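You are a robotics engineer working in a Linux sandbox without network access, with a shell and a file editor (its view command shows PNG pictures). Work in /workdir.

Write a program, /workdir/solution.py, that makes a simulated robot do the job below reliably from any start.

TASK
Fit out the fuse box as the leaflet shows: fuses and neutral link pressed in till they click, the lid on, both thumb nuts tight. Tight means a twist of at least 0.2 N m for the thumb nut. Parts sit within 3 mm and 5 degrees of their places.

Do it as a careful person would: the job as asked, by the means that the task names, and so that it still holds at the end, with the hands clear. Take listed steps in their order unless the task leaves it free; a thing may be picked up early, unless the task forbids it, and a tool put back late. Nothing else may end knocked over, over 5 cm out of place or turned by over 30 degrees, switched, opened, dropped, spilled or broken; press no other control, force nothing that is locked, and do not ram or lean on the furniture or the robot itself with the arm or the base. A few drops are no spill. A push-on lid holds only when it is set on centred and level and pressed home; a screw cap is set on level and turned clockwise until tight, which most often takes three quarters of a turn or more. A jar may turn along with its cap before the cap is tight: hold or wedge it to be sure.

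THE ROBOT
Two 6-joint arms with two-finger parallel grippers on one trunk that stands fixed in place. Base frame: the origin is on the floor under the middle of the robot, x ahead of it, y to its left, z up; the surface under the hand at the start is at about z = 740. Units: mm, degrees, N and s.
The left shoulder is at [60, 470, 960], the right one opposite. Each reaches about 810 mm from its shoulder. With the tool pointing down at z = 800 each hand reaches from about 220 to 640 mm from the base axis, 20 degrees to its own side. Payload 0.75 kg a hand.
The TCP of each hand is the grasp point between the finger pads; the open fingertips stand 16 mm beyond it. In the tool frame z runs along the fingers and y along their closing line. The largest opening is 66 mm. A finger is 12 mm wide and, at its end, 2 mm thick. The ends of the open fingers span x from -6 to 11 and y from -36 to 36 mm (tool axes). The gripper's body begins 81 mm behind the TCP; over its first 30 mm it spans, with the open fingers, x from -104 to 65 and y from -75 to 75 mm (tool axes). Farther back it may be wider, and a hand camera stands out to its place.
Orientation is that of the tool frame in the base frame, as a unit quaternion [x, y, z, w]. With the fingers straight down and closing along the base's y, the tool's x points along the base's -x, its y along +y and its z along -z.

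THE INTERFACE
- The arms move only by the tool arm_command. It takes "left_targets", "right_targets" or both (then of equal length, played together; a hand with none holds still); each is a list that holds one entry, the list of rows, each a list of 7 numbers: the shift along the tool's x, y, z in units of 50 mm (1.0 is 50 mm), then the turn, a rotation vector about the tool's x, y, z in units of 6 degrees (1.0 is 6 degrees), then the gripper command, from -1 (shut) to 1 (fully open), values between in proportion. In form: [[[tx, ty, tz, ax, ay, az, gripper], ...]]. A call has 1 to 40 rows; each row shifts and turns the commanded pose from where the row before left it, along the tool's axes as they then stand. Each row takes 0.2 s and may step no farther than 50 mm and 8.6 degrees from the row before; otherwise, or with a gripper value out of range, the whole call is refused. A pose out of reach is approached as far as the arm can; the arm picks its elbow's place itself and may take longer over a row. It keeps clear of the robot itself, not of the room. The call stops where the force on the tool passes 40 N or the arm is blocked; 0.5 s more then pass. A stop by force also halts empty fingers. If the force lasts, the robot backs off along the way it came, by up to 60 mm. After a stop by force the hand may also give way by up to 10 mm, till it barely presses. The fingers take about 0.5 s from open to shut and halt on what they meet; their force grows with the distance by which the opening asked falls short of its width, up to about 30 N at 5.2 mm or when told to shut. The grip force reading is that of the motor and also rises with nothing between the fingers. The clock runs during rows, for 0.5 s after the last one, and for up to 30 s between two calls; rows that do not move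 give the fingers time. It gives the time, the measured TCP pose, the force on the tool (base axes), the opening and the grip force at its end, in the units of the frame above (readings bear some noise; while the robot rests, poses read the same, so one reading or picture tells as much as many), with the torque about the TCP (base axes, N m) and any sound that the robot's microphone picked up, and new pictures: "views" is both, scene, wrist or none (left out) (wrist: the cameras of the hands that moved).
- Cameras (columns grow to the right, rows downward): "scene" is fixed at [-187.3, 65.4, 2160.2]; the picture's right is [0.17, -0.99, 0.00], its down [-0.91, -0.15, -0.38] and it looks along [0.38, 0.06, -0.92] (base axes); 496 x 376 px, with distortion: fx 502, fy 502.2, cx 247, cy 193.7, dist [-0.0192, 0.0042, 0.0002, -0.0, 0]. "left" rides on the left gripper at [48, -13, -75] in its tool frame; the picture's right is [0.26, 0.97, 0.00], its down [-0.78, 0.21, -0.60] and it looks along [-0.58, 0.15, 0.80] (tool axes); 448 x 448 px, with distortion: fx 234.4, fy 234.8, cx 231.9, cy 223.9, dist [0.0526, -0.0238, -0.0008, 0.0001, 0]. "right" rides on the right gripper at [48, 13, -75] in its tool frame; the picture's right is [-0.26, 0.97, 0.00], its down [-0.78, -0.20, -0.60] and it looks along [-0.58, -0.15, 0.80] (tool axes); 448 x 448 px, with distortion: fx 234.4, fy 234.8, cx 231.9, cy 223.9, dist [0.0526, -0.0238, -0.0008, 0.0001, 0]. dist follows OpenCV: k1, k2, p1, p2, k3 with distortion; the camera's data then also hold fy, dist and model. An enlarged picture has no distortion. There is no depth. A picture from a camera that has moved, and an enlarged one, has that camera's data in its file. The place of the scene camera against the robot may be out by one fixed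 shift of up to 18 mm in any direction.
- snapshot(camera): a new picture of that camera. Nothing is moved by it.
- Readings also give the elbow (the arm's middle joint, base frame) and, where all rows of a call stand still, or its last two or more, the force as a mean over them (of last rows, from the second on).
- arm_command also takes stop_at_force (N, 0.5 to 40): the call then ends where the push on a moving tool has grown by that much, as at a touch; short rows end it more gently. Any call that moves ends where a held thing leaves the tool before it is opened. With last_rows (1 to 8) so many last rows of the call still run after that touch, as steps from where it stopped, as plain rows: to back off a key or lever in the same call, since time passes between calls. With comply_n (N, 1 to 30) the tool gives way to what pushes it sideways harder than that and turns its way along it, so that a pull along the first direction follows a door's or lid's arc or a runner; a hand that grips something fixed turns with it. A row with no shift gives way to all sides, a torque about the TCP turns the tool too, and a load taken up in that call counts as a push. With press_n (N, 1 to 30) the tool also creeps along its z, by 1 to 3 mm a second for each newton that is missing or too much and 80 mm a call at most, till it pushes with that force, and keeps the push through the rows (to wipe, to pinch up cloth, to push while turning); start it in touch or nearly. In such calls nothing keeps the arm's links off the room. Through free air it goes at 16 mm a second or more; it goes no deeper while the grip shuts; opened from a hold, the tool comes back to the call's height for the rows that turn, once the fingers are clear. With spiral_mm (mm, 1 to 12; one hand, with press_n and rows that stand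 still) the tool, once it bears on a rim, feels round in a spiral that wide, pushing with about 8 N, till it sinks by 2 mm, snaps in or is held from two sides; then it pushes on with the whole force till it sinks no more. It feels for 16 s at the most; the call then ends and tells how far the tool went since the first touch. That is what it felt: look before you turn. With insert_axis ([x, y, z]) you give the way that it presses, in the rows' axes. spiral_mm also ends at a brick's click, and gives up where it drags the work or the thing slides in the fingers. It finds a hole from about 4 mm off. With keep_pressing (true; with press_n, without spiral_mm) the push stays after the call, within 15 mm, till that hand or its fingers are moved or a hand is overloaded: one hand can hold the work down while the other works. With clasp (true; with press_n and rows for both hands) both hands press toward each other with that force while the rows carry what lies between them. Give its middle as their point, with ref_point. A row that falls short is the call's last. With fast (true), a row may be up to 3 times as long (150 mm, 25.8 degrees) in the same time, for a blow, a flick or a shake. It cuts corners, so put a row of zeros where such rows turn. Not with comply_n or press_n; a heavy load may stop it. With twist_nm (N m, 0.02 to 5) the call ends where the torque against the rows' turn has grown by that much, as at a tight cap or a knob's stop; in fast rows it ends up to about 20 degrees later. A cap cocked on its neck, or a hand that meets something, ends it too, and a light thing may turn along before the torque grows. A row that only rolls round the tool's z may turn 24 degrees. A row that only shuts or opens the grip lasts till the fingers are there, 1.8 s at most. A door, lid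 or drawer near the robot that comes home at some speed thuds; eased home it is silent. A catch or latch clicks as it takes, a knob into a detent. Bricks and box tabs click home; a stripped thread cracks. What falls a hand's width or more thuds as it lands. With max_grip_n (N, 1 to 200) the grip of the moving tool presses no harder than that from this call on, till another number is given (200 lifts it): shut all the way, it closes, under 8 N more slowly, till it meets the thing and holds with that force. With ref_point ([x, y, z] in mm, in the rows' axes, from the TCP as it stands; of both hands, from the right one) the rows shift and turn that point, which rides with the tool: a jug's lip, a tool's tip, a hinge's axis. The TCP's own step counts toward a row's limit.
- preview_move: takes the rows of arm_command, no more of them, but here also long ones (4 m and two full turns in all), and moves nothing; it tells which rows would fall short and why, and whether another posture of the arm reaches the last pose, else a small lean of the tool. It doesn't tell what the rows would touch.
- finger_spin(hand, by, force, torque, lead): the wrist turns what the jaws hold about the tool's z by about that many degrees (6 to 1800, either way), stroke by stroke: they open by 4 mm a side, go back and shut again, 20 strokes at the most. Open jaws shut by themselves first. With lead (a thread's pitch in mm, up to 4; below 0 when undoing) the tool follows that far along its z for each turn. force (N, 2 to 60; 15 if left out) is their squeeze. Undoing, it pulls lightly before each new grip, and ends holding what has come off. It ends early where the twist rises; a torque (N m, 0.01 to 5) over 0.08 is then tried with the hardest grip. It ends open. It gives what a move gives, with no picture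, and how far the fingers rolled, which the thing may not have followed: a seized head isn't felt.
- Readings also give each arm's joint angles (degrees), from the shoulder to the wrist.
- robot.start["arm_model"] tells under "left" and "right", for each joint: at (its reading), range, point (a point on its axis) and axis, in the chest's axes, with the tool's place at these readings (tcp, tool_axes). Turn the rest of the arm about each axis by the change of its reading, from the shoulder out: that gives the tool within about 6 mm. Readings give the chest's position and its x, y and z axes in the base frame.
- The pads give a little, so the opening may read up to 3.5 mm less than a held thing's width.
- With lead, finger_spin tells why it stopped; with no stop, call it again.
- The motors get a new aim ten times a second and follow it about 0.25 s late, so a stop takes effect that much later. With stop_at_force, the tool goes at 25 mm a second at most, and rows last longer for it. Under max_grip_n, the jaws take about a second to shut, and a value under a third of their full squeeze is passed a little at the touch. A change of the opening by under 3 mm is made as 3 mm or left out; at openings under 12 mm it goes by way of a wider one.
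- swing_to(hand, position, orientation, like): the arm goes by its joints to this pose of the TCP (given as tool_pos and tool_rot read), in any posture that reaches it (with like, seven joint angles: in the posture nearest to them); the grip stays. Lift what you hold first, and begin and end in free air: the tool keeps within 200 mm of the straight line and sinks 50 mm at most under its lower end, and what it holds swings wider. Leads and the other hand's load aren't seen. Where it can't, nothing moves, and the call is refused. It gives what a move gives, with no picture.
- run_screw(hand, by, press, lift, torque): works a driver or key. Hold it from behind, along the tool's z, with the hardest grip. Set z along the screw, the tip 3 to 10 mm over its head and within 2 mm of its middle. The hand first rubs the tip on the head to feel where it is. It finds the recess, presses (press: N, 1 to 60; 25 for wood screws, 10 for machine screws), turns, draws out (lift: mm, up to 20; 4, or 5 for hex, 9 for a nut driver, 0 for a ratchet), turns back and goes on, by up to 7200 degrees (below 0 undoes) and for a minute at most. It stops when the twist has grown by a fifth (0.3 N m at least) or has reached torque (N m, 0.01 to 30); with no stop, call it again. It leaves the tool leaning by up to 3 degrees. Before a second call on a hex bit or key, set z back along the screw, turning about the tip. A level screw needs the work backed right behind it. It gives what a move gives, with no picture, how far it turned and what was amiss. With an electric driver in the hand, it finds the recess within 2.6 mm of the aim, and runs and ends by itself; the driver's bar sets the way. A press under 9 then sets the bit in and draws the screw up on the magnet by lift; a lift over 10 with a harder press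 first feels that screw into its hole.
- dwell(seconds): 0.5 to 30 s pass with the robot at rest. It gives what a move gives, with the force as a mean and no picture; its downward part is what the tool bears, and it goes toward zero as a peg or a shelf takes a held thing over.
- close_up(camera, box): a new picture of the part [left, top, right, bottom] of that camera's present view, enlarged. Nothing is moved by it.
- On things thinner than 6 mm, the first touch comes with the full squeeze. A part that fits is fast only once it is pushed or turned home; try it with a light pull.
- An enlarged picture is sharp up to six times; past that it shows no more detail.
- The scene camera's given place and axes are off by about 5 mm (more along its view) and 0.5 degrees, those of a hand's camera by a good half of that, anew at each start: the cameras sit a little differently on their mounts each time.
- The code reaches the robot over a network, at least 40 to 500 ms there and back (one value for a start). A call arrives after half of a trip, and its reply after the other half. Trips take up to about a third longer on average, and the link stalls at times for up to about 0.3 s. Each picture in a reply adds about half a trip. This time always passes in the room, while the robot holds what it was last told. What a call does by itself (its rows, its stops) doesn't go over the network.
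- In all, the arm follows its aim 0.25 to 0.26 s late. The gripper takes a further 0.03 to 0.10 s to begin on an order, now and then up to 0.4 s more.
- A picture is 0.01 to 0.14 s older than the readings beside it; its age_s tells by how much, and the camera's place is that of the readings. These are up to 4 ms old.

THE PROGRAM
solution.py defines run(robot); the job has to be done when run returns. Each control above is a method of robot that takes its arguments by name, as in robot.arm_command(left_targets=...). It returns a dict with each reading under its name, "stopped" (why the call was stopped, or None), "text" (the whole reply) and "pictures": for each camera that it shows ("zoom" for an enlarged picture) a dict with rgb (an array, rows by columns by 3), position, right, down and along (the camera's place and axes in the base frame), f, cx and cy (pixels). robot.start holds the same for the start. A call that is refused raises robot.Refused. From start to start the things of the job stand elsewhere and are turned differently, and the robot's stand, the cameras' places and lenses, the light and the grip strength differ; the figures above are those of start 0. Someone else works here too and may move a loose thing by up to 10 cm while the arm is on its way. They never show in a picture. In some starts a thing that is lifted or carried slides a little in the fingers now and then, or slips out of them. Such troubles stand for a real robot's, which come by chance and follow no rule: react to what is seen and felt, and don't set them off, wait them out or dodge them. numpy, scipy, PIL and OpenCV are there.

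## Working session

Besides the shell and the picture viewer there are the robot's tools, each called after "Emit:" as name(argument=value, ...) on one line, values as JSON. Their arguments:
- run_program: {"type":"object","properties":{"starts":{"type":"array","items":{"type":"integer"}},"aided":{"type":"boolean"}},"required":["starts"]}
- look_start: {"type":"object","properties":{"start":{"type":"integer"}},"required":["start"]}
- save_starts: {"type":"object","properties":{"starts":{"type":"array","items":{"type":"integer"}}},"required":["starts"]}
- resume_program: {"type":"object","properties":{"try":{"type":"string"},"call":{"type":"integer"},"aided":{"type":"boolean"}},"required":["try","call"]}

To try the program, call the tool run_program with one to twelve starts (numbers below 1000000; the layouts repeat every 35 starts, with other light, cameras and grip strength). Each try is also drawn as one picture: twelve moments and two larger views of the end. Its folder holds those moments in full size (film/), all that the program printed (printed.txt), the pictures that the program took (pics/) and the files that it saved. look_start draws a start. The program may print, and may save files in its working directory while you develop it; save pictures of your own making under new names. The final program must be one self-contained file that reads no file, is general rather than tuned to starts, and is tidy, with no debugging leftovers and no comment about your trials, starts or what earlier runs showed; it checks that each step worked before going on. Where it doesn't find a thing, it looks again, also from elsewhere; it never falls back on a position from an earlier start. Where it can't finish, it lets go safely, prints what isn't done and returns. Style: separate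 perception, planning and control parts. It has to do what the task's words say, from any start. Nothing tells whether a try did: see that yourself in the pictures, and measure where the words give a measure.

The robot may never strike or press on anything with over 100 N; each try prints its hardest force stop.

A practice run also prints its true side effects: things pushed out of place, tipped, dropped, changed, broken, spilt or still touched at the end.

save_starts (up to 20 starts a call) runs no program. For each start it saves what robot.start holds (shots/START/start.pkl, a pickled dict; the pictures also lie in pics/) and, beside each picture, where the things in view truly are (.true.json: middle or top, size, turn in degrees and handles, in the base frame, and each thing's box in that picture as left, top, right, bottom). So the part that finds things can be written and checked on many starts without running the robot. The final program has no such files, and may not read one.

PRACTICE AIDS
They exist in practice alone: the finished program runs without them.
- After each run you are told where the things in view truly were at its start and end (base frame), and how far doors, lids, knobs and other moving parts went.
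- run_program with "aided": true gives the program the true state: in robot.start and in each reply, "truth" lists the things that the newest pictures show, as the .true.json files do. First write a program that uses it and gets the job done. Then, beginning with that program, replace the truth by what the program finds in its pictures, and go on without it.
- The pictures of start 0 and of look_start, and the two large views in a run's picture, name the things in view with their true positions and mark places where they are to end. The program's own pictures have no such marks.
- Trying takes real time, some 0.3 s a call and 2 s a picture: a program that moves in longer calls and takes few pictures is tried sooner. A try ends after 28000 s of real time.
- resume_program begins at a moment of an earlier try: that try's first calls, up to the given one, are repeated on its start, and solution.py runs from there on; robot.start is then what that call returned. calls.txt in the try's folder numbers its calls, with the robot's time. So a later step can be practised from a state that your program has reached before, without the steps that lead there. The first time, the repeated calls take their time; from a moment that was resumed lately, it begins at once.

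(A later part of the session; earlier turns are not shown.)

```bash
cd /workdir && wc -l src/*.py && cat dev/cfg.json && cat src/70_job.py
```

```text
   169 src/10_geometry.py
   132 src/20_shapes.py
   181 src/25_kinds.py
   259 src/30_vision.py
   156 src/35_plan_view.py
    79 src/40_kinematics.py
   256 src/50_world.py
   336 src/55_planner.py
   125 src/60_drive.py
   122 src/65_hand.py
   548 src/70_job.py
  2363 total
{}


# =====================================================================================
# The job: the leaflet's steps, each done, checked and, if need be, done again.
# =====================================================================================

ON_TABLE, IN_HAND, IN_SEAT = spread(9, 9, 0.2, 0.2, 0.2, 12), spread(3, 0.4, 4, 1, 11, 0.8), spread(2, 2, 6, 3, 3, 2)
SWEEP = np.array([(250, 600), (280, 330), (550, 560), (550, 250), (280, 60), (550, -20), (280, -250), (550, -280)])
ROUND_NUT, NUT_GAP, TIGHT = pose((0, 0, 6.5 + TIP[2]), DOWN), 46.0, 0.4


class Job:
    def __init__(self, robot):
        self.robot, self.world = robot, World()
        readers = []
        self.hands = {side: Hand(robot, side, self.world, readers) for side in SIDES}
        self.planner = Planner(self.world, {side: hand.drive.kinematics for side, hand in self.hands.items()})
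        self.done, self.upset = [], False

    # ---- getting about

    def terrain(self, hand):
        """What a hand and its load have to keep clear of."""
        other = self.other(hand)
        return self.planner.terrain([hand.load, other.load], aloft=[] if other.parked else other.solids())

    def travel(self, hand, T, terrain):
        last = hand.tool.reading_for(T) + hand.tool.offsets
        if not np.isfinite(last).all():
            raise Trouble("out of reach")
        path = self.planner.path(hand.side, hand.drive.posture + hand.tool.offsets, last, hand.bulk(), terrain)
        hand.follow(path - hand.tool.offsets)

    def clear_above(self, hand, T, terrain, pulls=(0,)):
        """The pose, raised until the hand and its load have room all round, and drawn toward the shoulder by
        the first of the pulls that brings it within reach."""
        inward = unit((hand.drive.kinematics.shoulder - T[:3, 3]) * (1, 1, 0))
        poses = np.array([[pose(pull * inward + rise * EZ) @ T for pull in pulls] for rise in range(0, 150, 5)])
        reached = hand.reaches(poses)
        poses = poses[np.arange(len(poses)), reached.argmax(axis=1)][reached.any(axis=1)]
        if not len(poses):
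            raise Trouble("out of reach")
        return poses[np.argmax(np.minimum(terrain.level(poses, hand.bulk()), 4))]

    def go_above(self, hand, T):
        terrain = self.terrain(hand)
        self.travel(hand, self.clear_above(hand, T, terrain, range(0, 70, 5)), terrain)

    def withdraw(self, hand):
        """Lifts the hand straight up until it has room."""
        hand.line(self.clear_above(hand, shift(z=20) @ hand.pose, self.planner.terrain([hand.load])), 8.0)

    def park(self, hand):
        """Takes a hand out to its side, clear of the other arm and of the scene camera's view."""
        if not hand.parked:
            sign = 1 if hand.side == "left" else -1
            arm = hand.drive.kinematics
            q = arm.inverse(pose((220, 760 * sign, 1100), rot(60 * sign * EZ) @ DOWN))
            q[5] = np.clip(hand.drive.posture[5], -90, 90)
            self.travel(hand, arm.forward(q), self.terrain(hand))
            hand.parked = True

    def other(self, hand):
        return self.hands[SIDES[hand.side == "left"]]

    # ---- looking

    def fingers(self):
        return [hand.fingers() for hand in self.hands.values() if not hand.parked]

    def look(self, hand, thing, leeway):
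        """Takes a picture and updates the box and a thing from it. Tells whether the thing was seen.
        If the other hand is watching, that has the first say."""
        watched = self.other(hand).watching and self.look(self.other(hand), thing, 2 * leeway)
        view = hand.picture()
        for landmark in [self.world.box, *(lid for lid in self.world.all(LID) if lid.seat)]:
            self.world.observe(view, hand.camera, landmark, self.fingers())
        return self.world.observe(view, hand.camera, thing, self.fingers(), None if watched else leeway) or watched

    def peer(self, hand, point, distance, way=-EZ):
        """Takes an empty hand to where its camera has a point in view. Tells whether there is such a place."""
        terrain = self.terrain(hand)
        tools = self.planner.viewpoints(hand.side, hand.mount, point, distance, terrain, way)
        if len(tools):
            hand.open(FULL_GAP)
            self.travel(hand, tools[0], terrain)
        return len(tools) > 0

    def peer_at(self, point, distance):
        """Has the nearer hand peer at a point, with the other out of its way. Gives that hand, if it got there."""
        hand = self.hands["left" if point[1] > 0 else "right"]
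        self.park(self.other(hand))
        return hand if self.peer(hand, point, distance) else None

    def review(self, thing):
        """Looks from near by whether a thing truly lies as it seemed to from afar."""
        hand = self.peer_at(apply(thing.pose, thing.shape.centre), 150 + thing.shape.radius)
        if hand:
            self.examine(hand, thing)

    def watch(self, hand, target):
        """Posts the other hand where it sees the face of a plate that the holding hand sees only edge on."""
        watcher, middle = self.other(hand), apply(target, hand.load.shape.centre) + 25 * EZ
        across = target[:3, 1] * np.sign(target[:3, 1] @ (middle - watcher.drive.kinematics.shoulder))
        watcher.watching = self.peer(watcher, middle, 250, unit(across - 0.7 * EZ))

    def examine(self, hand, thing):
        """Has a close look at a thing that is to be picked up. Tells whether it lies as was thought."""
        world, view, before = self.world, hand.picture(), thing.pose
        world.observe(view, hand.camera, world.box, self.fingers())
        fit = world.locate(view, hand.camera, thing, self.fingers(), ON_TABLE)
        if thing.parent is None and world.recognise(view, hand.camera, thing, self.fingers(), fit):
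            return False
        if fit.count < FEW_POINTS or fit.support < SEEN:
            raise Trouble(f"the {thing.kind.name} isn't where it was")
        world.update(view, hand.camera, thing, fit, ON_TABLE)
        for other in world.things:
            gap = np.linalg.norm((other.pose - thing.pose)[:2, 3]) - other.shape.radius - thing.shape.radius
            if other.known and other is not thing and other.kind.grips and other.seat is None and gap < 15:
                world.observe(view, hand.camera, other, self.fingers())
        return np.linalg.norm(between(before, thing.pose)) < 14

    def overhead_view(self):
        """The table from above, joined from enlarged pictures of the scene camera."""
        whole = View(self.robot.snapshot(camera="scene")["pictures"]["scene"])
        points = np.array([(x, y, TABLE_Z) for x in range(200, 741, 20) for y in range(-470, 771, 20)])
        pixels = whole.project(apply(inv(whole.pose), points))
        pixels, size = pixels[whole.shows(pixels, 0)], whole.size * whole.f / 1500
        views = [whole]
        for left in np.arange(pixels[:, 0].min(), pixels[:, 0].max(), size[0] - 3):
            rows = pixels[(pixels[:, 0] >= left) & (pixels[:, 0] < left + size[0]), 1]
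            for upper in np.arange(rows.min(), rows.max(), size[1] - 3):
                corner = np.minimum((left, upper), whole.size - size)
                reply = self.robot.close_up(camera="scene", box=np.r_[corner, corner + size].astype(int).tolist())
                views.append(View(reply["pictures"]["zoom"]))
        return top_view(views)

    def survey(self):
        """Checks from above that the loose things are where they were, and finds those that aren't."""
        world = self.world
        for hand in self.hands.values():
            self.park(hand)
        top = self.overhead_view()
        if world.table is None:
            world.overhead.put(None, top.pose, spread(12, 0.5))
        top.pose = world.overhead.pose
        arms = [(Shape(solids, 50.0), T) for hand in self.hands.values() for solids, T in hand.solids()]
        for thing in world.things:
            if thing.known and thing.parent is None and thing is not world.box:
                thing.known = world.observe(top, world.overhead, thing, arms, ON_TABLE) is not False
        finder = world.discover(top, world.overhead, arms)
        if world.table is None:
            corners = top.rays(cv2.convexHull(cv2.findNonZero(finder.table))[:, 0]) * top.f
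            world.table = apply(top.pose, corners)[:, :2].astype(np.float32)

    def sweep(self):
        """Looks over the table with the hands' cameras while a thing is missing, first where it was last."""
        world, spots = self.world, list(SWEEP)
        while spots:
            missing = [thing for thing in world.things if not thing.known]
            if not missing:
                break
            if missing[0].pose[2, 3] > 0:
                spots.sort(key=lambda spot: np.linalg.norm(spot - missing[0].pose[:2, 3]))
            hand = self.peer_at(np.r_[spots.pop(0), TABLE_Z], 290)
            if hand:
                view = hand.picture()
                world.observe(view, hand.camera, world.box, self.fingers())
                world.discover(top_view([view]), hand.camera, self.fingers(), 1.2 * FAIR_MATCH)

    def calibrate(self, hand, thing, looks):
        """Ties a hand, its camera and the scene camera together by looking at a thing from several sides."""
        self.park(self.other(hand))
        terrain, rolls = self.planner.terrain(), []
        for T in self.planner.viewpoints(hand.side, hand.mount, apply(thing.pose, thing.shape.centre), 270, terrain):
            roll = hand.tool.reading_for(T)[5]
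            if len(rolls) < looks and all(abs(roll - other) > 70 for other in rolls):
                rolls.append(roll)
                hand.open(FULL_GAP - 15 * len(rolls))
                self.travel(hand, T, terrain)
                view, fingers = hand.picture(), hand.fingers()
                fit = self.world.match(view, hand.camera, hand.tool, fingers[0], ())
                if fit.support > SEEN:
                    self.world.accept(view, hand.camera, hand.tool, fingers[0], fit)
                self.world.observe(view, hand.camera, thing, [hand.fingers()])
                for near in self.world.things:
                    if near.known and near is not thing and near.kind is not LEAFLET:
                        self.world.observe(view, hand.camera, near, [hand.fingers()])

    # ---- handling

    def take(self, hand, thing, grip):
        """Picks a thing up. Returns with an empty hand if it doesn't lie as the plan supposed."""
        self.park(self.other(hand))
        approach = self.planner.approach(hand.side, thing, grip)
        thing.failed_grips.append(grip)
        hand.open(grip.to_take)
        self.go_above(hand, shift(z=25) @ thing.pose @ approach @ shift(z=-55))
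        if self.examine(hand, thing):
            rise = apply(thing.pose, thing.shape.points)[:, 2].max() + 9 - apply(thing.pose @ approach, TIP)[2]
            hand.line(shift(z=rise) @ thing.pose @ approach, 12.0)
            if self.examine(hand, thing):
                hand.settle(shift(z=rise) @ thing.pose @ approach, 2.0)
                if not hand.lower(thing.pose @ approach):
                    raise Trouble(f"something is in the way of the fingers at the {thing.kind.name}")
                hand.settle(thing.pose @ approach, 1.3, 2)
                self.grasp(hand, thing, grip)
            self.withdraw(hand)
        thing.failed_grips.clear()

    def grasp(self, hand, thing, grip):
        """Shuts the fingers on a thing. They centre it, and square it up unless they stay too far apart."""
        offset = between(np.eye(4), inv(thing.pose @ grip.pose) @ hand.pose)
        excess = hand.shut() - grip.width
        if not -5 < excess < 4.5 or hand.drive.gap < 0.3:
            raise Trouble(f"the fingers didn't close on the {thing.kind.name}")
        askew = np.clip(excess / 2.5, 0, 1)
        thing.put(hand.tool, inv(grip.pose @ nudge(np.eye(4), offset * (1, 0, 1, askew, 1, askew))),
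                  spread(1.0, 0.6 + askew, 1.0, 1.5 + 3 * askew, 2.0, 1.2 + 3 * askew))
        hand.carry(thing, grip)

    def check_load(self, hand):
        """Looks at how the thing sits in the fingers now. Tells whether it was seen."""
        thing = hand.load
        if not hand.holds():
            raise Trouble(f"the {thing.kind.name} has left the fingers")
        pivot = lever(thing.local[:3, 3] - TIP + 6 * EZ)
        thing.doubt(pivot @ spread(0.3, 0.1, 0.3, 0.2, 0.6, 0.2) @ pivot.T)
        return any(self.look(hand, thing, times * pivot @ IN_HAND @ pivot.T) for times in (1, 5))

    def release(self, hand, gap, parent):
        thing = hand.load
        thing.ride(parent)
        hand.carry(None)
        hand.open(gap)
        return thing

    def put_down(self, hand, target):
        """Sets the held thing down on the table."""
        thing = hand.load
        self.go_above(hand, shift(z=30) @ target @ inv(thing.local))
        seen = self.check_load(hand)
        T = target @ inv(thing.local)
        free = hand.lower(shift(z=6) @ T, 22.0)
        hand.line(shift(z=-3.5) @ T if free else hand.pose, 2.5, 0)
        self.release(hand, hand.grip.to_take, None)
        thing.doubt(spread(1.5, 1.5, 3, 4, 4, 2))
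        thing.rest()
        thing.fallen |= not (seen and free)
        self.withdraw(hand)

    def hand_over(self, giver, move):
        """Passes the held thing to the other hand."""
        thing, taker, grip = giver.load, self.other(giver), move.onward
        self.travel(giver, move.target @ inv(thing.local), self.terrain(giver))
        self.check_load(giver)
        giver.settle(move.target @ inv(thing.local), 3.0)
        taker.open(grip.to_take + 6)
        poses = np.array([thing.pose @ grip.pose @ shift(z=-back) for back in (150, 120, 90)])
        self.travel(taker, poses[taker.reaches(poses).argmax()], self.terrain(taker))
        taker.line(thing.pose @ grip.pose @ shift(z=-75), 16.0)
        for back in (28, 0):
            if not self.look(taker, thing, IN_HAND):
                raise Trouble(f"the {thing.kind.name} can't be seen in the other hand")
            taker.line(thing.pose @ grip.pose @ shift(z=-back), 9.0)
        taker.settle(thing.pose @ grip.pose, 1.2)
        self.grasp(taker, thing, grip)
        giver.carry(None)
        giver.open(20)
        giver.line(giver.pose @ shift(z=-70), 12.0)
        self.park(giver)

    def fit(self, hand, seat, target):
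        """Brings the held thing into its seat."""
        thing, box = hand.load, self.world.box
        local = min((seat.pose @ twin for twin in thing.kind.twins),
                    key=lambda T: np.linalg.norm(between(box.pose @ T, target)[3:]))

        def goal(offset=np.eye(4)):
            """The tool's pose for the thing to be at an offset from its seat, by what is known now."""
            return box.pose @ local @ offset @ inv(thing.local)

        def miss():
            return inv(box.pose @ local) @ thing.pose

        if thing.kind is NUT:
            local = local @ turn(z=2 * ROLL_LIMIT - hand.roll_room(goal()))
            self.catch_thread(hand, seat, goal)
            self.release(hand, hand.grip.to_take, box)
        else:
            if thing.kind is PARTITION and not self.other(hand).watching:
                self.go_above(hand, goal(shift(z=seat.entry + 25)))
                self.watch(hand, target)
            clicks = hand.drive.clicks
            self.enter(hand, seat, goal, miss)
            self.press(hand, seat, goal, miss, clicks)
            self.release(hand, hand.grip.to_leave, box)
            thing.doubt(spread(0.7, 1.0))
            self.withdraw(hand)
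            if not seat.clicks:
                self.inspect(hand, seat, thing, miss)
        thing.seat = seat

    def inspect(self, hand, seat, thing, miss):
        """Makes sure that a thing sits in its seat, with a second look from elsewhere if it seems not to."""
        seen = self.look(hand, thing, IN_SEAT)
        if not (seen and seat.holds(miss())) and self.peer(hand, apply(thing.pose, thing.shape.centre), 130 + thing.shape.radius):
            seen = self.look(hand, thing, 4 * IN_SEAT)
        if seen is False and thing.kind is not PARTITION:
            self.lose(thing)
        if not (thing.known and seat.holds(miss())):
            raise Trouble(f"the {thing.kind.name} doesn't sit in its place")

    def hover(self, hand, goal, offset):
        """Brings the held thing to an offset from its seat, just above the mouth, looking twice on the way."""
        self.go_above(hand, shift(z=15) @ goal(offset))
        if not self.check_load(hand) and hand.load.kind is not PARTITION:
            raise Trouble(f"the {hand.load.kind.name} has shifted in the fingers")
        hand.settle(shift(z=max(hand.above(goal(offset)), 8)) @ goal(offset), 4.0)
        if not hand.lower(shift(z=1) @ goal(offset), 30.0):
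            raise Trouble(f"something is in the way of the {hand.load.kind.name}")
        self.check_load(hand)
        hand.settle(goal(offset), 1.2)

    def enter(self, hand, seat, goal, miss):
        """Leads the held thing into the mouth of its seat, more boldly each time that it meets the rim."""
        thing = hand.load
        terrain, costs = self.planner.terrain([thing]), dict(seat.LEAD_COSTS)
        for lead in costs:
            tools = np.array([goal(T) for T in seat.way_in(lead, 0)[::4]])
            each = self.planner.tool_costs(hand.side, tools, np.full(len(tools), hand.drive.gap), terrain, 0)
            costs[lead] += np.minimum(each, 60).mean() + 100 * (not hand.reaches(tools).all())
        leads = sorted(costs, key=costs.get)
        for attempt in range(5):
            way = seat.way_in(leads[attempt % 2 if costs[leads[1]] < costs[leads[0]] + 5 else 0], 0.9 * attempt)
            self.hover(hand, goal, way[0])
            hand.trace([goal(T) for T in way[1:]], np.zeros((len(way) - 1, 3)))
            if self.check_load(hand) and seat.receives(miss(), way[-1]):
                return
            hand.line(shift(z=max(seat.entry + 12 - miss()[2, 3], 8)) @ hand.pose, push=0)
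        raise Trouble(f"the {thing.kind.name} didn't enter")

    def press(self, hand, seat, goal, miss, clicks):
        """Slides the held thing down its seat and presses it home, harder if need be."""
        for _ in range(2):
            if hand.above(goal()) > 4 or np.linalg.norm(between(hand.pose, goal())[:2]) > 1.2:
                hand.line(goal(shift(z=min(3, hand.above(goal())))), 3.0, 0)
        hand.line(goal(shift(z=-1)), 2.0, 4.0, 3)
        for force in seat.presses:
            with contextlib.suppress(Trouble):
                hand.line(hand.pose, push=force, least=6)
            hand.ease()
            self.check_load(hand)
            if hand.drive.clicks > clicks if seat.clicks else seat.holds(miss(), 0.65):
                return
            hand.line(goal(shift(z=miss()[2, 3] - 1)), push=4.0, least=3)
        hand.ease()
        if not seat.holds(miss(), 0.4 if seat.clicks else 1.5):
            raise Trouble(f"the {hand.load.kind.name} didn't go home")

    def catch_thread(self, hand, seat, goal):
        """Sets the held nut on its stud and gives it a first turn, after which it has to resist a pull."""
        for _ in range(4):
            self.hover(hand, goal, shift(z=seat.entry + 4))
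            hand.line(goal(shift(z=seat.entry - 4)), 2.0, 2.0)
            hand.roll(hand.roll_room(), twist_nm=TIGHT / 2)
            low = hand.pose
            for pull, most in ((9.0, 0.6), (16.0, 2.5)):
                hand.line(low, push=-pull, least=4)
                if hand.above(low) < most:
                    return hand.line(low, push=0, least=3)
            hand.line(shift(z=12) @ hand.pose, push=0)
        raise Trouble("the thumb nut didn't catch on its thread")

    def regrip(self, hand, seat, squeeze):
        """Rolls the open fingers back round a nut on its stud, keeping them centred, and shuts them again."""
        T = self.world.box.pose @ seat.pose @ ROUND_NUT
        hand.open(NUT_GAP)
        hand.settle(T @ turn(z=heading(inv(T) @ hand.pose)), 2.5, 3)
        if not hand.roll(hand.roll_room() - 2 * ROLL_LIMIT, twist_nm=0.5):
            raise Trouble("something is in the way of the fingers round the thumb nut")
        hand.settle(T @ turn(z=heading(inv(T) @ hand.pose)), 1.2, 3)
        if abs(hand.shut(squeeze) - NUT_WIDTH + 1.5) > 3.5:
            raise Trouble("the fingers didn't close on the thumb nut")

    def screw_down(self, hand, seat):
        """Runs a nut down with a light grip, which slips when it is home, and tightens it with a firm one."""
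        for _ in range(16):
            self.regrip(hand, seat, 12.0)
            if not hand.roll(hand.roll_room(), 12.0, twist_nm=0.1):
                self.regrip(hand, seat, FULL_SQUEEZE)
                for step in range(8):
                    hand.roll(6.0, 3.5)
                    if hand.drive.twist > (TIGHT if step < 6 else 0.8 * TIGHT):
                        return
        raise Trouble("the thumb nut doesn't get tight")

    def tighten(self, nut):
        """Screws a nut that has caught on its stud all the way down."""
        seat, T = nut.seat, self.world.box.pose @ nut.seat.pose @ ROUND_NUT
        hand = min(self.hands.values(), key=lambda h: (h.parked, np.linalg.norm(h.drive.kinematics.shoulder - T[:3, 3])))
        if hand.parked:
            hand.open(NUT_GAP)
            self.go_above(hand, shift(z=30) @ T @ turn(z=hand.roll_room(T) - 2 * ROLL_LIMIT))
            if not self.look(hand, nut, IN_SEAT):
                self.lose(nut)
                raise Trouble("the thumb nut has come off")
        self.screw_down(hand, seat)
        hand.open(NUT_GAP)
        nut.put(self.world.box, seat.pose, spread(1.0, 1.0))
        self.withdraw(hand)
        self.look(hand, nut, IN_SEAT)

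    @staticmethod
    def lose(thing):
        thing.known, thing.fallen, thing.seat = False, True, None
        thing.ride(None)

    def recover(self):
        """Gets the hands free after a step went wrong, and takes stock. A partition is kept in the hand, as
        it wouldn't stand on the table."""
        for hand in self.hands.values():
            if hand.parked:
                continue
            if hand.load and not hand.holds():
                self.lose(hand.load)
                hand.carry(None)
            if hand.load is None and hand.drive.jaws < -0.99:
                hand.open(max(hand.drive.gap + 7, 14))
            self.withdraw(hand)
        self.unload(but=PARTITION)
        if not self.held():
            self.survey()
            self.sweep()

    def unload(self, but=None):
        for thing, (side, grip) in self.held().items():
            place = None if thing.kind is but else self.planner.resting_place(side, thing, grip)
            if place is not None:
                self.put_down(self.hands[side], place)

    # ---- the steps

    def held(self):
        return {hand.load: (hand.side, hand.grip) for hand in self.hands.values() if hand.load}

    def choose(self, seat):
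        """The first move for the thing that is easiest to bring to a seat, and that thing."""
        held = self.held()
        things = [thing for thing in held or self.world.all(seat.kind) if thing.known and thing.seat is None]
        for tight in (False, True):
            moves = [self.planner.next_move(thing, seat, self.planner.terrain([thing], tight=tight), held.get(thing))
                     for thing in things]
            if any(moves):
                return min(((move, thing) for move, thing in zip(moves, things) if move), key=lambda option: option[0].cost)
        for thing in () if held else things:
            self.review(thing)
        raise Trouble(f"no way to bring a {seat.kind.name} to its seat")

    def carry(self, seat, move, thing):
        hand = self.hands[move.side]
        if hand.load is None:
            self.take(hand, thing, move.grip)
        if hand.load is None:
            return
        if move.final:
            self.fit(hand, seat, move.target)
        elif move.onward:
            self.hand_over(hand, move)
        else:
            self.put_down(hand, move.target)

    def advance(self, seat):
        """Makes the next move toward filling a seat. Tells whether it is done."""
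        for thing in self.world.things:
            if thing.seat is seat:
                if thing.kind is NUT:
                    self.tighten(thing)
                return True
        self.carry(seat, *self.choose(seat))
        return False

    def ready_nuts(self):
        """Moves a nut that the lid would be in the way of. Tells whether there was none."""
        world, planner = self.world, self.planner
        lidded = [(LID.shape.solids, world.box.pose @ LID_SEAT.pose)]
        for nut, seat in zip(world.all(NUT), STEPS[-1]):
            if nut.known and self.held().keys() <= {nut}:
                later = planner.terrain([nut, *world.all(LID)], lidded)
                early = planner.next_move(nut, seat, planner.terrain([nut]), self.held().get(nut), later)
                late = planner.next_move(nut, seat, later)
                if early and not early.final and (self.held() or late is None or early.cost < late.cost - 3):
                    self.carry(seat, early, nut)
                    return False
        return True

    def persist(self, name, step):
        """Repeats a step until it is done, and recovers from trouble in between. Tells whether it got done."""
        setbacks = 0
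        for _ in range(16):
            try:
                if self.upset:
                    self.recover()
                self.upset = False
                if step():
                    return True
            except Trouble as trouble:
                print(f"{name}: {trouble}")
                setbacks, self.upset = setbacks + 1, True
                if setbacks > 5:
                    break
        return False

    def get_ready(self):
        """Finds the things and tunes both hands to the pictures."""
        self.survey()
        if not (self.world.rack.known and self.world.box.known):
            raise Trouble("the fuse box or the rack isn't to be seen")
        self.calibrate(self.hands["right"], self.world.rack, 2)
        self.calibrate(self.hands["left"], self.world.box, 3)
        self.sweep()
        return True

    def let_go(self):
        """Puts down whatever is still held and takes the hands away."""
        self.unload()
        for hand in self.hands.values():
            self.park(hand)
        return True

    def work(self):
        seats = list(itertools.chain(*STEPS))
        if self.world.table is not None or self.persist("getting ready", self.get_ready):
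            for seat in seats:
                if seat in self.done:
                    continue
                if seat is LID_SEAT:
                    self.persist("thumb nuts", self.ready_nuts)
                if not self.persist(seat.name, lambda: self.advance(seat)):
                    break
                self.done.append(seat)
        self.persist("letting go", self.let_go)
        left = [seat.name for seat in seats if seat not in self.done]
        print("Not done: " + ", ".join(left) if left else "The fuse box is fitted out.")


def run(robot):
    Job(robot).work()
```

```bash
cd /workdir && cat src/50_world.py src/35_plan_view.py
```

```text
# =====================================================================================
# Perception, third layer: one Kalman filter over the poses of tools, cameras and things.
# =====================================================================================

class Belief:
    """The joint covariance of the nudges by which all frames may be wrong."""

    def __init__(self):
        self.covariance = np.zeros((0, 0))
        self.frames = []

    def admit(self, frame, covariance):
        first = len(self.covariance)
        self.covariance = block_diag(self.covariance, covariance)
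        self.frames.append(frame)
        return slice(first, len(self.covariance))

    def rewrite(self, rows, slopes, noise):
        """Replaces some of the errors by a linear function of all of them, plus fresh noise."""
        cross = slopes @ self.covariance
        self.covariance[rows], self.covariance[:, rows] = cross, cross.T
        self.covariance[rows, rows] = cross @ slopes.T + noise

    def learn(self, slopes, information, pull):
        """Takes in a measurement, in information form, of the nudge that slopes describes."""
        cross = self.covariance @ slopes.T
        gain = cross @ np.linalg.inv(np.eye(6) + information @ slopes @ cross)
        narrowed = self.covariance - gain @ information @ cross.T
        self.covariance = (narrowed + narrowed.T) / 2
        for frame in self.frames:
            frame.correct(gain[frame.rows] @ pull)


class Frame:
    """A pose on a parent frame; without a parent it is given in the base frame."""

    def __init__(self, belief, local, covariance, parent=None):
        self.belief, self.local, self.parent = belief, local, parent
        self.rows = belief.admit(self, covariance)

    @property
    def pose(self):
        return self.local if self.parent is None else self.parent.pose @ self.local

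    def slopes(self):
        """The nudge of the pose, in base axes, for each error in the belief."""
        J = np.zeros((6, len(self.belief.covariance)))
        if self.parent is None:
            J[:, self.rows] = np.eye(6)
            return J
        R = self.parent.pose[:3, :3]
        J[:, self.rows] = reframe(R)
        return J + lever(R @ self.local[:3, 3]) @ self.parent.slopes()

    def seen_from(self, other):
        """The pose in another frame, and its slopes."""
        if other is None:
            return self.pose, self.slopes()
        A, B = other.pose, self.pose
        return inv(A) @ B, reframe(A[:3, :3].T) @ (self.slopes() - lever(B[:3, 3] - A[:3, 3]) @ other.slopes())

    def correct(self, change):
        self.local = nudge(self.local, change)

    def ride(self, parent):
        """Changes the parent and keeps the pose."""
        self.local, slopes = self.seen_from(parent)
        self.parent = parent
        self.belief.rewrite(self.rows, slopes, 0)

    def put(self, parent, local, covariance):
        """Forgets what was known and starts afresh."""
        self.parent, self.local = parent, local
        self.belief.rewrite(self.rows, np.zeros((6, len(self.belief.covariance))), covariance)

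    def doubt(self, covariance):
        self.belief.covariance[self.rows, self.rows] += covariance


class Tool(Frame):
    """Where a hand truly is: the motors' readings with an offset for each joint, and a small remainder
    that changes from place to place."""

    REMAINDER = spread(1.0, 0.25)

    def __init__(self, belief, kinematics, posture):
        self.kinematics, self.posture, self.known_at = kinematics, posture, kinematics.forward(posture)
        self.offsets, self.remainder = np.zeros(6), np.zeros(6)
        super().__init__(belief, None, block_diag(spread(0.6, 0.9, 1.2, 1.5, 2.5, 1.5), self.REMAINDER))

    @property
    def pose(self):
        return nudge(self.kinematics.forward(self.posture + self.offsets), self.remainder)

    def slopes(self):
        J = np.zeros((6, len(self.belief.covariance)))
        J[:, self.rows] = np.c_[self.kinematics.jacobian(self.posture + self.offsets), np.eye(6)]
        return J

    def correct(self, change):
        self.offsets, self.remainder = self.offsets + change[:6], self.remainder + change[6:]

    def doubt(self, covariance):
        super().doubt(block_diag(np.zeros((6, 6)), covariance))

    def read(self, posture):
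        """Takes a new reading; the farther the hand has gone, the less is known of the remainder."""
        self.posture, T = posture, self.kinematics.forward(posture)
        distance = np.linalg.norm(between(self.known_at, T) * (1, 1, 1, 3, 3, 3))
        if distance > 10:
            kept = np.exp(-(distance / 130) ** 2)
            rows = slice(self.rows.start + 6, self.rows.stop)
            self.belief.rewrite(rows, kept * np.eye(len(self.belief.covariance))[rows], (1 - kept ** 2) * self.REMAINDER)
            self.remainder, self.known_at = kept * self.remainder, T

    def reading_for(self, T):
        """The posture that the motors have to read for the hand to be truly at T."""
        return self.kinematics.inverse(nudge(T, -self.remainder)) - self.offsets


class Thing(Frame):
    def __init__(self, belief, kind):
        super().__init__(belief, np.eye(4), np.zeros((6, 6)))
        self.kind, self.shape = kind, kind.shape
        self.known, self.fallen, self.seat, self.failed_grips = False, False, None, []

    def rest(self):
        """Takes in that the thing lies on the table."""
        information = np.diag(np.square([0, 0, 1 / 0.3, 1 / 0.15, 1 / 0.15, 0]))
        self.belief.learn(self.slopes(), information, information @ between(self.pose, self.kind.settled(self.pose)))
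        self.local = self.kind.settled(self.local)


SEARCH_ORDER = ([LEAFLET], [RACK], [BOX], [GREEN_COVER], [YELLOW_COVER], [LID], [LINK], [NUT] * 2, [FUSE] * 3,
                [WIDE_GROMMET, NARROW_GROMMET, NARROW_GROMMET])
SEEN, SURE, PLAIN, FEW_POINTS, SURPRISE = 0.4, 0.6, 0.75, 25, 20.0


class World:
    def __init__(self):
        self.belief = Belief()
        self.groups = [[Thing(self.belief, kind) for kind in kinds] for kinds in SEARCH_ORDER]
        self.things = sum(self.groups, []) + [Thing(self.belief, PARTITION) for _ in RACK_SLOTS]
        self.box, self.rack = self.all(BOX)[0], self.all(RACK)[0]
        self.overhead = Frame(self.belief, np.eye(4), np.zeros((6, 6)))
        self.table = None

    def all(self, kind):
        return [thing for thing in self.things if thing.kind is kind]

    def bodies(self, but=()):
        return [(thing.shape, thing.pose) for thing in self.things if thing.known and thing not in but]

    def match(self, view, camera, frame, shape, others, leeway=np.zeros((6, 6))):
        """Looks for a frame's shape in a picture. leeway is a covariance by which it may have moved."""
        guess, slopes = frame.seen_from(camera)
        own = slopes[:, frame.rows][:, :6]
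        covariance = 2.5 * slopes @ self.belief.covariance @ slopes.T + own @ leeway @ own.T + spread(0.7, 0.5)
        into = inv(camera.pose)
        return search(view, shape, guess, covariance, [(other, into @ T) for other, T in others])

    def accept(self, view, camera, frame, shape, fit, allow=None):
        """Lets the filter learn from a fit, which can be no truer than the shape that was fitted. If the fit
        is a surprise, allow is called first, to widen the doubt that can explain it."""
        middle = apply(fit.pose, shape.centre)
        distance, ray = np.linalg.norm(middle), unit(middle)
        flaw = 0.25 / shape.radius
        floor = spread(0.15 + 0.4 * distance / view.f, flaw / RAD)
        floor[:3, :3] += np.outer(ray, ray) * (flaw * distance) ** 2
        arm = lever(fit.pose[:3, 3] - middle)
        soften = np.linalg.inv(np.eye(6) + fit.information @ arm @ floor @ arm.T)
        guess, slopes = frame.seen_from(camera)
        information = soften @ fit.information
        pull = information @ between(guess, fit.pose) + soften @ fit.pull
        expected = information + information @ slopes @ self.belief.covariance @ slopes.T @ information
        if allow and pull @ np.linalg.solve(expected + 1e-6 * np.eye(6), pull) > SURPRISE:
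            allow()
        self.belief.learn(slopes, information, pull)

    def locate(self, view, camera, thing, hands=(), leeway=None):
        """The best fit of a thing in a picture. With a leeway it is also sought where it may have shifted to."""
        others = self.bodies(but=[thing]) + list(hands)
        fit = self.match(view, camera, thing, thing.shape, others)
        if leeway is not None and fit.count >= FEW_POINTS and fit.support < PLAIN:
            moved = self.match(view, camera, thing, thing.shape, others, leeway)
            if moved.count >= FEW_POINTS and moved.merit > fit.merit + (0.06 if fit.support < SURE else 0.11):
                return moved
        return fit

    def update(self, view, camera, thing, fit, leeway=None):
        """Learns from a fit of a thing. A surprise is put down to the leeway, or for the box to the arm."""
        def allow():
            if thing is not self.box:
                thing.doubt(spread(2, 2) if leeway is None else leeway)
            elif camera.parent:
                camera.parent.doubt(spread(2, 0.5))

        self.accept(view, camera, thing, thing.shape, fit, allow)

    def observe(self, view, camera, thing, hands=(), leeway=None):
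        """Updates a thing from a picture. True if it was seen, False if it is missing, None if it is out of
        sight. Without a leeway the thing is only a landmark, and is passed over unless it is clearly seen."""
        fit = self.locate(view, camera, thing, hands, leeway)
        if fit.count < FEW_POINTS:
            return None
        least = 0.75 * SEEN if thing is self.box else 1.3 * SEEN if leeway is None else SEEN
        if fit.support >= least:
            self.update(view, camera, thing, fit, leeway)
        return fit.support >= least

    def recognise(self, view, camera, thing, hands, fit):
        """Tells whether a loose thing lies otherwise than a fit says: the other way up, or, if the fit is
        doubtful or the thing has fallen, anyhow and anywhere in the picture."""
        others, into, kind = self.bodies(but=[thing]), inv(camera.pose), thing.kind
        rivals = [(kind.settled(camera.pose @ fit.pose @ flip), 0.02) for flip in kind.flips]
        if fit.support < SURE or thing.fallen:
            rivals += [(T, 0.08) for T in Finder(top_view([view])).find([kind], others, thing.fallen) if T is not None]
        best, most = None, 0.0
        for T, lead in rivals:
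            rival = refine(view, thing.shape, into @ T, into @ T, spread(2, 2),
                           [(shape, into @ place) for shape, place in others + list(hands)])
            if rival.count >= FEW_POINTS and rival.support > max(SEEN, fit.support + lead, most):
                best, most = rival.pose, rival.support
        if best is not None:
            self.spot(thing, camera, best)
        return best is not None

    def discover(self, top, camera, hands, least=FAIR_MATCH):
        """Looks for the things that aren't known in a top view that was made from a camera's pictures."""
        finder = Finder(top)
        for group in self.groups:
            missing = [thing for thing in group if not thing.known]
            if missing:
                poses = finder.find([thing.kind for thing in missing], self.bodies() + hands,
                                    any(thing.fallen for thing in missing), least)
                for thing, T in zip(missing, poses):
                    if T is not None:
                        self.spot(thing, camera, inv(camera.pose) @ T)
        return finder

    def spot(self, thing, camera, local):
        """Takes in a thing that was found on the table, at a pose in the camera's frame."""
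        ray = unit(local[:3, 3])
        covariance = spread(1.5, 3.0)
        covariance[:3, :3] += np.outer(ray, ray) * 200.0 ** 2
        thing.put(camera, local, covariance)
        thing.ride(None)
        thing.rest()
        thing.known, thing.failed_grips = True, []
        if thing is self.rack:
            for partition, y in zip(self.all(PARTITION), RACK_SLOTS):
                if not partition.known and partition.parent is None:
                    partition.put(thing, shift(0, y, 6), spread(1.5, 0.7, 0.3, 3, 0.3, 0.7))
                    partition.known = True


# =====================================================================================
# Perception, second layer: finding things on the table by their colours and outlines.
# =====================================================================================

AREA_LOW, AREA_HIGH = np.array([170.0, -520.0]), np.array([820.0, 800.0])
FAIR_MATCH, GOOD_MATCH = 0.3, 0.5


def top_view(views):
    """Joins pictures from one viewpoint, the best last, into one that looks straight down. Its pixels
    are millimetres on the table: columns run along -y and rows along -x."""
    eye = views[0].pose[:3, 3]
    rows, columns = (AREA_HIGH - AREA_LOW).astype(int)
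    top = View(dict(rgb=np.zeros((rows, columns, 3), np.uint8), f=eye[2] - TABLE_Z, position=eye, right=-EY, down=-EX,
                    along=-EZ, cx=AREA_HIGH[1] - eye[1] + 0.5, cy=AREA_HIGH[0] - eye[0] + 0.5))
    rays = top.rays(np.dstack(np.meshgrid(np.arange(columns), np.arange(rows)))) @ top.pose[:3, :3].T
    picture = np.zeros((rows, columns, 3), np.float32)
    top.covered = np.zeros((rows, columns), bool)
    for view in views:
        local = rays @ view.pose[:3, :3]
        pixels = view.project(1000 * local)
        inside = view.shows(pixels, 1) & (local[..., 2] > 0)
        inside &= cv2.remap(view.hidden.astype(np.uint8), pixels.astype(np.float32), None, cv2.INTER_NEAREST) == 0
        warped = cv2.remap(view.rgb, pixels.astype(np.float32), None, cv2.INTER_CUBIC).astype(np.float32)
        shared = inside & top.covered
        if shared.sum() > 1000:
            warped *= picture[shared].mean(axis=0) / warped[shared].mean(axis=0)
        picture[inside] = warped[inside]
        top.covered |= inside
    top.rgb = np.clip(picture, 0, 255).astype(np.uint8)
    return top


def colour_names(rgb):
    """The name of the colour of each pixel of a picture in which the table has its usual colour."""
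    rgb = np.asarray(rgb, np.float32)
    hue, saturation, value = np.moveaxis(cv2.cvtColor(rgb.reshape(-1, 1, 3), cv2.COLOR_RGB2HSV).reshape(rgb.shape), -1, 0)
    cold = (hue > 175) & (hue < 260)
    strong = saturation > 0.27
    return np.select([value < np.interp(saturation, (0.15, 0.3, 0.5, 0.55), (82, 58, 50, 0)), cold & (saturation > 0.58), cold & (saturation > 0.19),
                      strong & ((hue < 11) | (hue > 330)), strong & (hue < 39), strong & (hue < 75), strong & (hue <= 175)],
                     ["black", "blue", "table", "red", "brown", "yellow", "green"], "pale")


def silhouette(view, bodies, margin=0):
    """Mask of the pixels that (shape, pose) pairs cover."""
    mask = np.zeros(view.size[::-1], np.uint8)
    for shape, T in bodies:
        for solid in shape.solids:
            corners = apply(T, solid.points)
            if corners[:, 2].max() > 1:
                pixels = np.clip(view.project(corners), -2e4, 2e4).round().astype(np.int32)
                cv2.fillConvexPoly(mask, cv2.convexHull(pixels), 1)
    return cv2.dilate(mask, disc(margin)) > 0


def disc(radius):
    return cv2.getStructuringElement(cv2.MORPH_ELLIPSE, (2 * int(radius) + 1,) * 2)


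class Finder:
    """Looks for things in a top view. Poses are given in the base frame, as that view has it."""

    def __init__(self, top):
        self.top, self.into = top, inv(top.pose)
        seen = top.rgb[top.covered].astype(float)
        blueness = seen[:, 2] / (seen[:, 0] + DARK_FLOOR)
        table = np.median(seen[(blueness >= np.median(blueness)) & (seen.sum(axis=1) > 120)], axis=0)
        self.names = np.where(top.covered, colour_names(top.blurred(1.0) * (TABLE_COLOUR / table)), "")
        bare = cv2.morphologyEx((self.names == "table").astype(np.uint8), cv2.MORPH_OPEN, disc(8))
        self.table = np.zeros_like(bare)
        if bare.any():
            cv2.fillConvexPoly(self.table, cv2.convexHull(cv2.findNonZero(bare)), 1)

    def patches(self, kind, known, count):
        """Middles of the strongest patches of a kind's colour that the known bodies don't account for."""
        mask = (self.names == kind.colour) & (self.table > 0) & ~silhouette(self.top, known, 2)
        small = cv2.resize(mask.astype(np.float32), None, fx=0.25, fy=0.25, interpolation=cv2.INTER_AREA)
        sigma = kind.mark_radius / 4
        near, around = (cv2.GaussianBlur(small, (0, 0), k * sigma, borderType=cv2.BORDER_CONSTANT) for k in (1, 2.5))
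        strength = near - around
        peaks = np.argwhere((strength == cv2.dilate(strength, disc(sigma + 1))) & (strength > 0.1 * strength.max())
                            & (strength > 0.003))
        return 4.0 * peaks[np.argsort(-strength[tuple(peaks.T)])[:count], ::-1] + 1.5

    def fill(self, kind, T, known):
        """How far the thing's upper faces have the colours that they should. The colour of a loose thing
        mustn't spill over its outline."""
        near, around = (silhouette(self.top, [(kind.guise, T)], margin)[::2, ::2] for margin in (3, 12))
        rows, columns = np.nonzero(around & self.top.covered[::2, ::2])
        normals, colours, owner = cast(self.top, [(kind.guise, T), *known], 2.0 * np.c_[columns, rows])[1:4]
        own, seen = (owner == 0) & np.any(colours != SMOKE, axis=1), self.names[2 * rows, 2 * columns]
        if own.sum() < 20:
            return 0.0
        due, weights = colour_names(colours[own]), np.clip(-normals[own, 2], 0.1, 1)
        agree, marked = weights * (seen[own] == due), due == kind.colour
        spilt = np.sum((seen == kind.colour) & (owner < 0) & ~near[rows, columns]) * bool(kind.grips)
        share = agree.sum() / weights.sum() + agree[marked].sum() / max(1, weights[marked].sum())
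        return share / 2 * own.sum() / (own.sum() + spilt)

    @staticmethod
    def clashes(shape, T, known):
        """Whether the middle of a shape would lie in or against one of the known bodies."""
        middle = apply(T, shape.centre)[None]
        return any(solid.distance(apply(inv(place), middle))[0] < 4 for other, place in known for solid in other.solids)

    def identify(self, kind, pixel, known, fallen):
        """The score, from 0 to 1, and the pose of the best match for a thing whose mark is near a pixel."""
        ray = self.top.pose[:3, :3] @ self.top.rays(pixel)
        eye = self.top.pose[:3, 3]
        grain = 2.0 if kind.slack < 20 else 4.0
        steps = np.arange(-kind.slack, kind.slack + 1, grain)
        moves = np.array(list(itertools.product(steps, steps)))
        trials = []
        for index, (rest, headings) in enumerate(kind.lies(fallen)):
            for yaw in headings:
                T = shift(z=TABLE_Z) @ turn(z=yaw) @ rest
                mark = apply(T, kind.mark)
                T = self.into @ pose(eye + ray * (mark[2] - eye[2]) / ray[2] - mark) @ T
                outline = Outline(self.top, kind.guise, T, limit=140)
                if len(outline) >= 8:
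                    votes = outline.vote(T, moves[:, None], grain)
                    trials.append((votes.max(), index, shift(*moves[votes.argmax()]) @ T))
        best, tried = (0.0, None), []
        for _, index, T in sorted(trials, key=lambda trial: -trial[0]):
            if len(tried) >= 4 and tried.count(index) >= 2 * fallen:
                continue
            tried.append(index)
            fit = search(self.top, kind.guise, T, spread(grain, grain, 1, 0.3, 0.3, 4), known, keep=1)
            if not self.clashes(kind.shape, fit.pose, known):
                best = max(best, (fit.support * self.fill(kind, fit.pose, known), fit.pose), key=lambda pair: pair[0])
        return best

    def find(self, kinds, bodies, fallen=False, least=FAIR_MATCH):
        """Looks for one thing for each entry of kinds, all of one colour, among known (shape, pose) bodies.
        Gives a pose or None for each."""
        known = [(shape, self.into @ T) for shape, T in bodies]
        matches, taken = [], np.zeros(self.names.shape, bool)
        for pixel in self.patches(kinds[0], known, len(kinds) + 4):
            if taken[int(pixel[1]), int(pixel[0])]:
                continue
            match = {kind: self.identify(kind, pixel, known, fallen) for kind in dict.fromkeys(kinds)}
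            best = max(match, key=lambda kind: match[kind][0])
            if match[best][0] > FAIR_MATCH:
                matches.append(match)
                taken |= silhouette(self.top, [(best.shape, match[best][1])], 3)
            if sum(max(score for score, _ in m.values()) > GOOD_MATCH for m in matches) >= len(kinds):
                break
        poses = [None] * len(kinds)
        scores = np.reshape([[match[kind][0] for kind in kinds] for match in matches], (-1, len(kinds)))
        for row, column in zip(*linear_sum_assignment(scores, maximize=True)):
            if scores[row, column] > least:
                poses[column] = self.top.pose @ matches[row][kinds[column]][1]
        return poses
```

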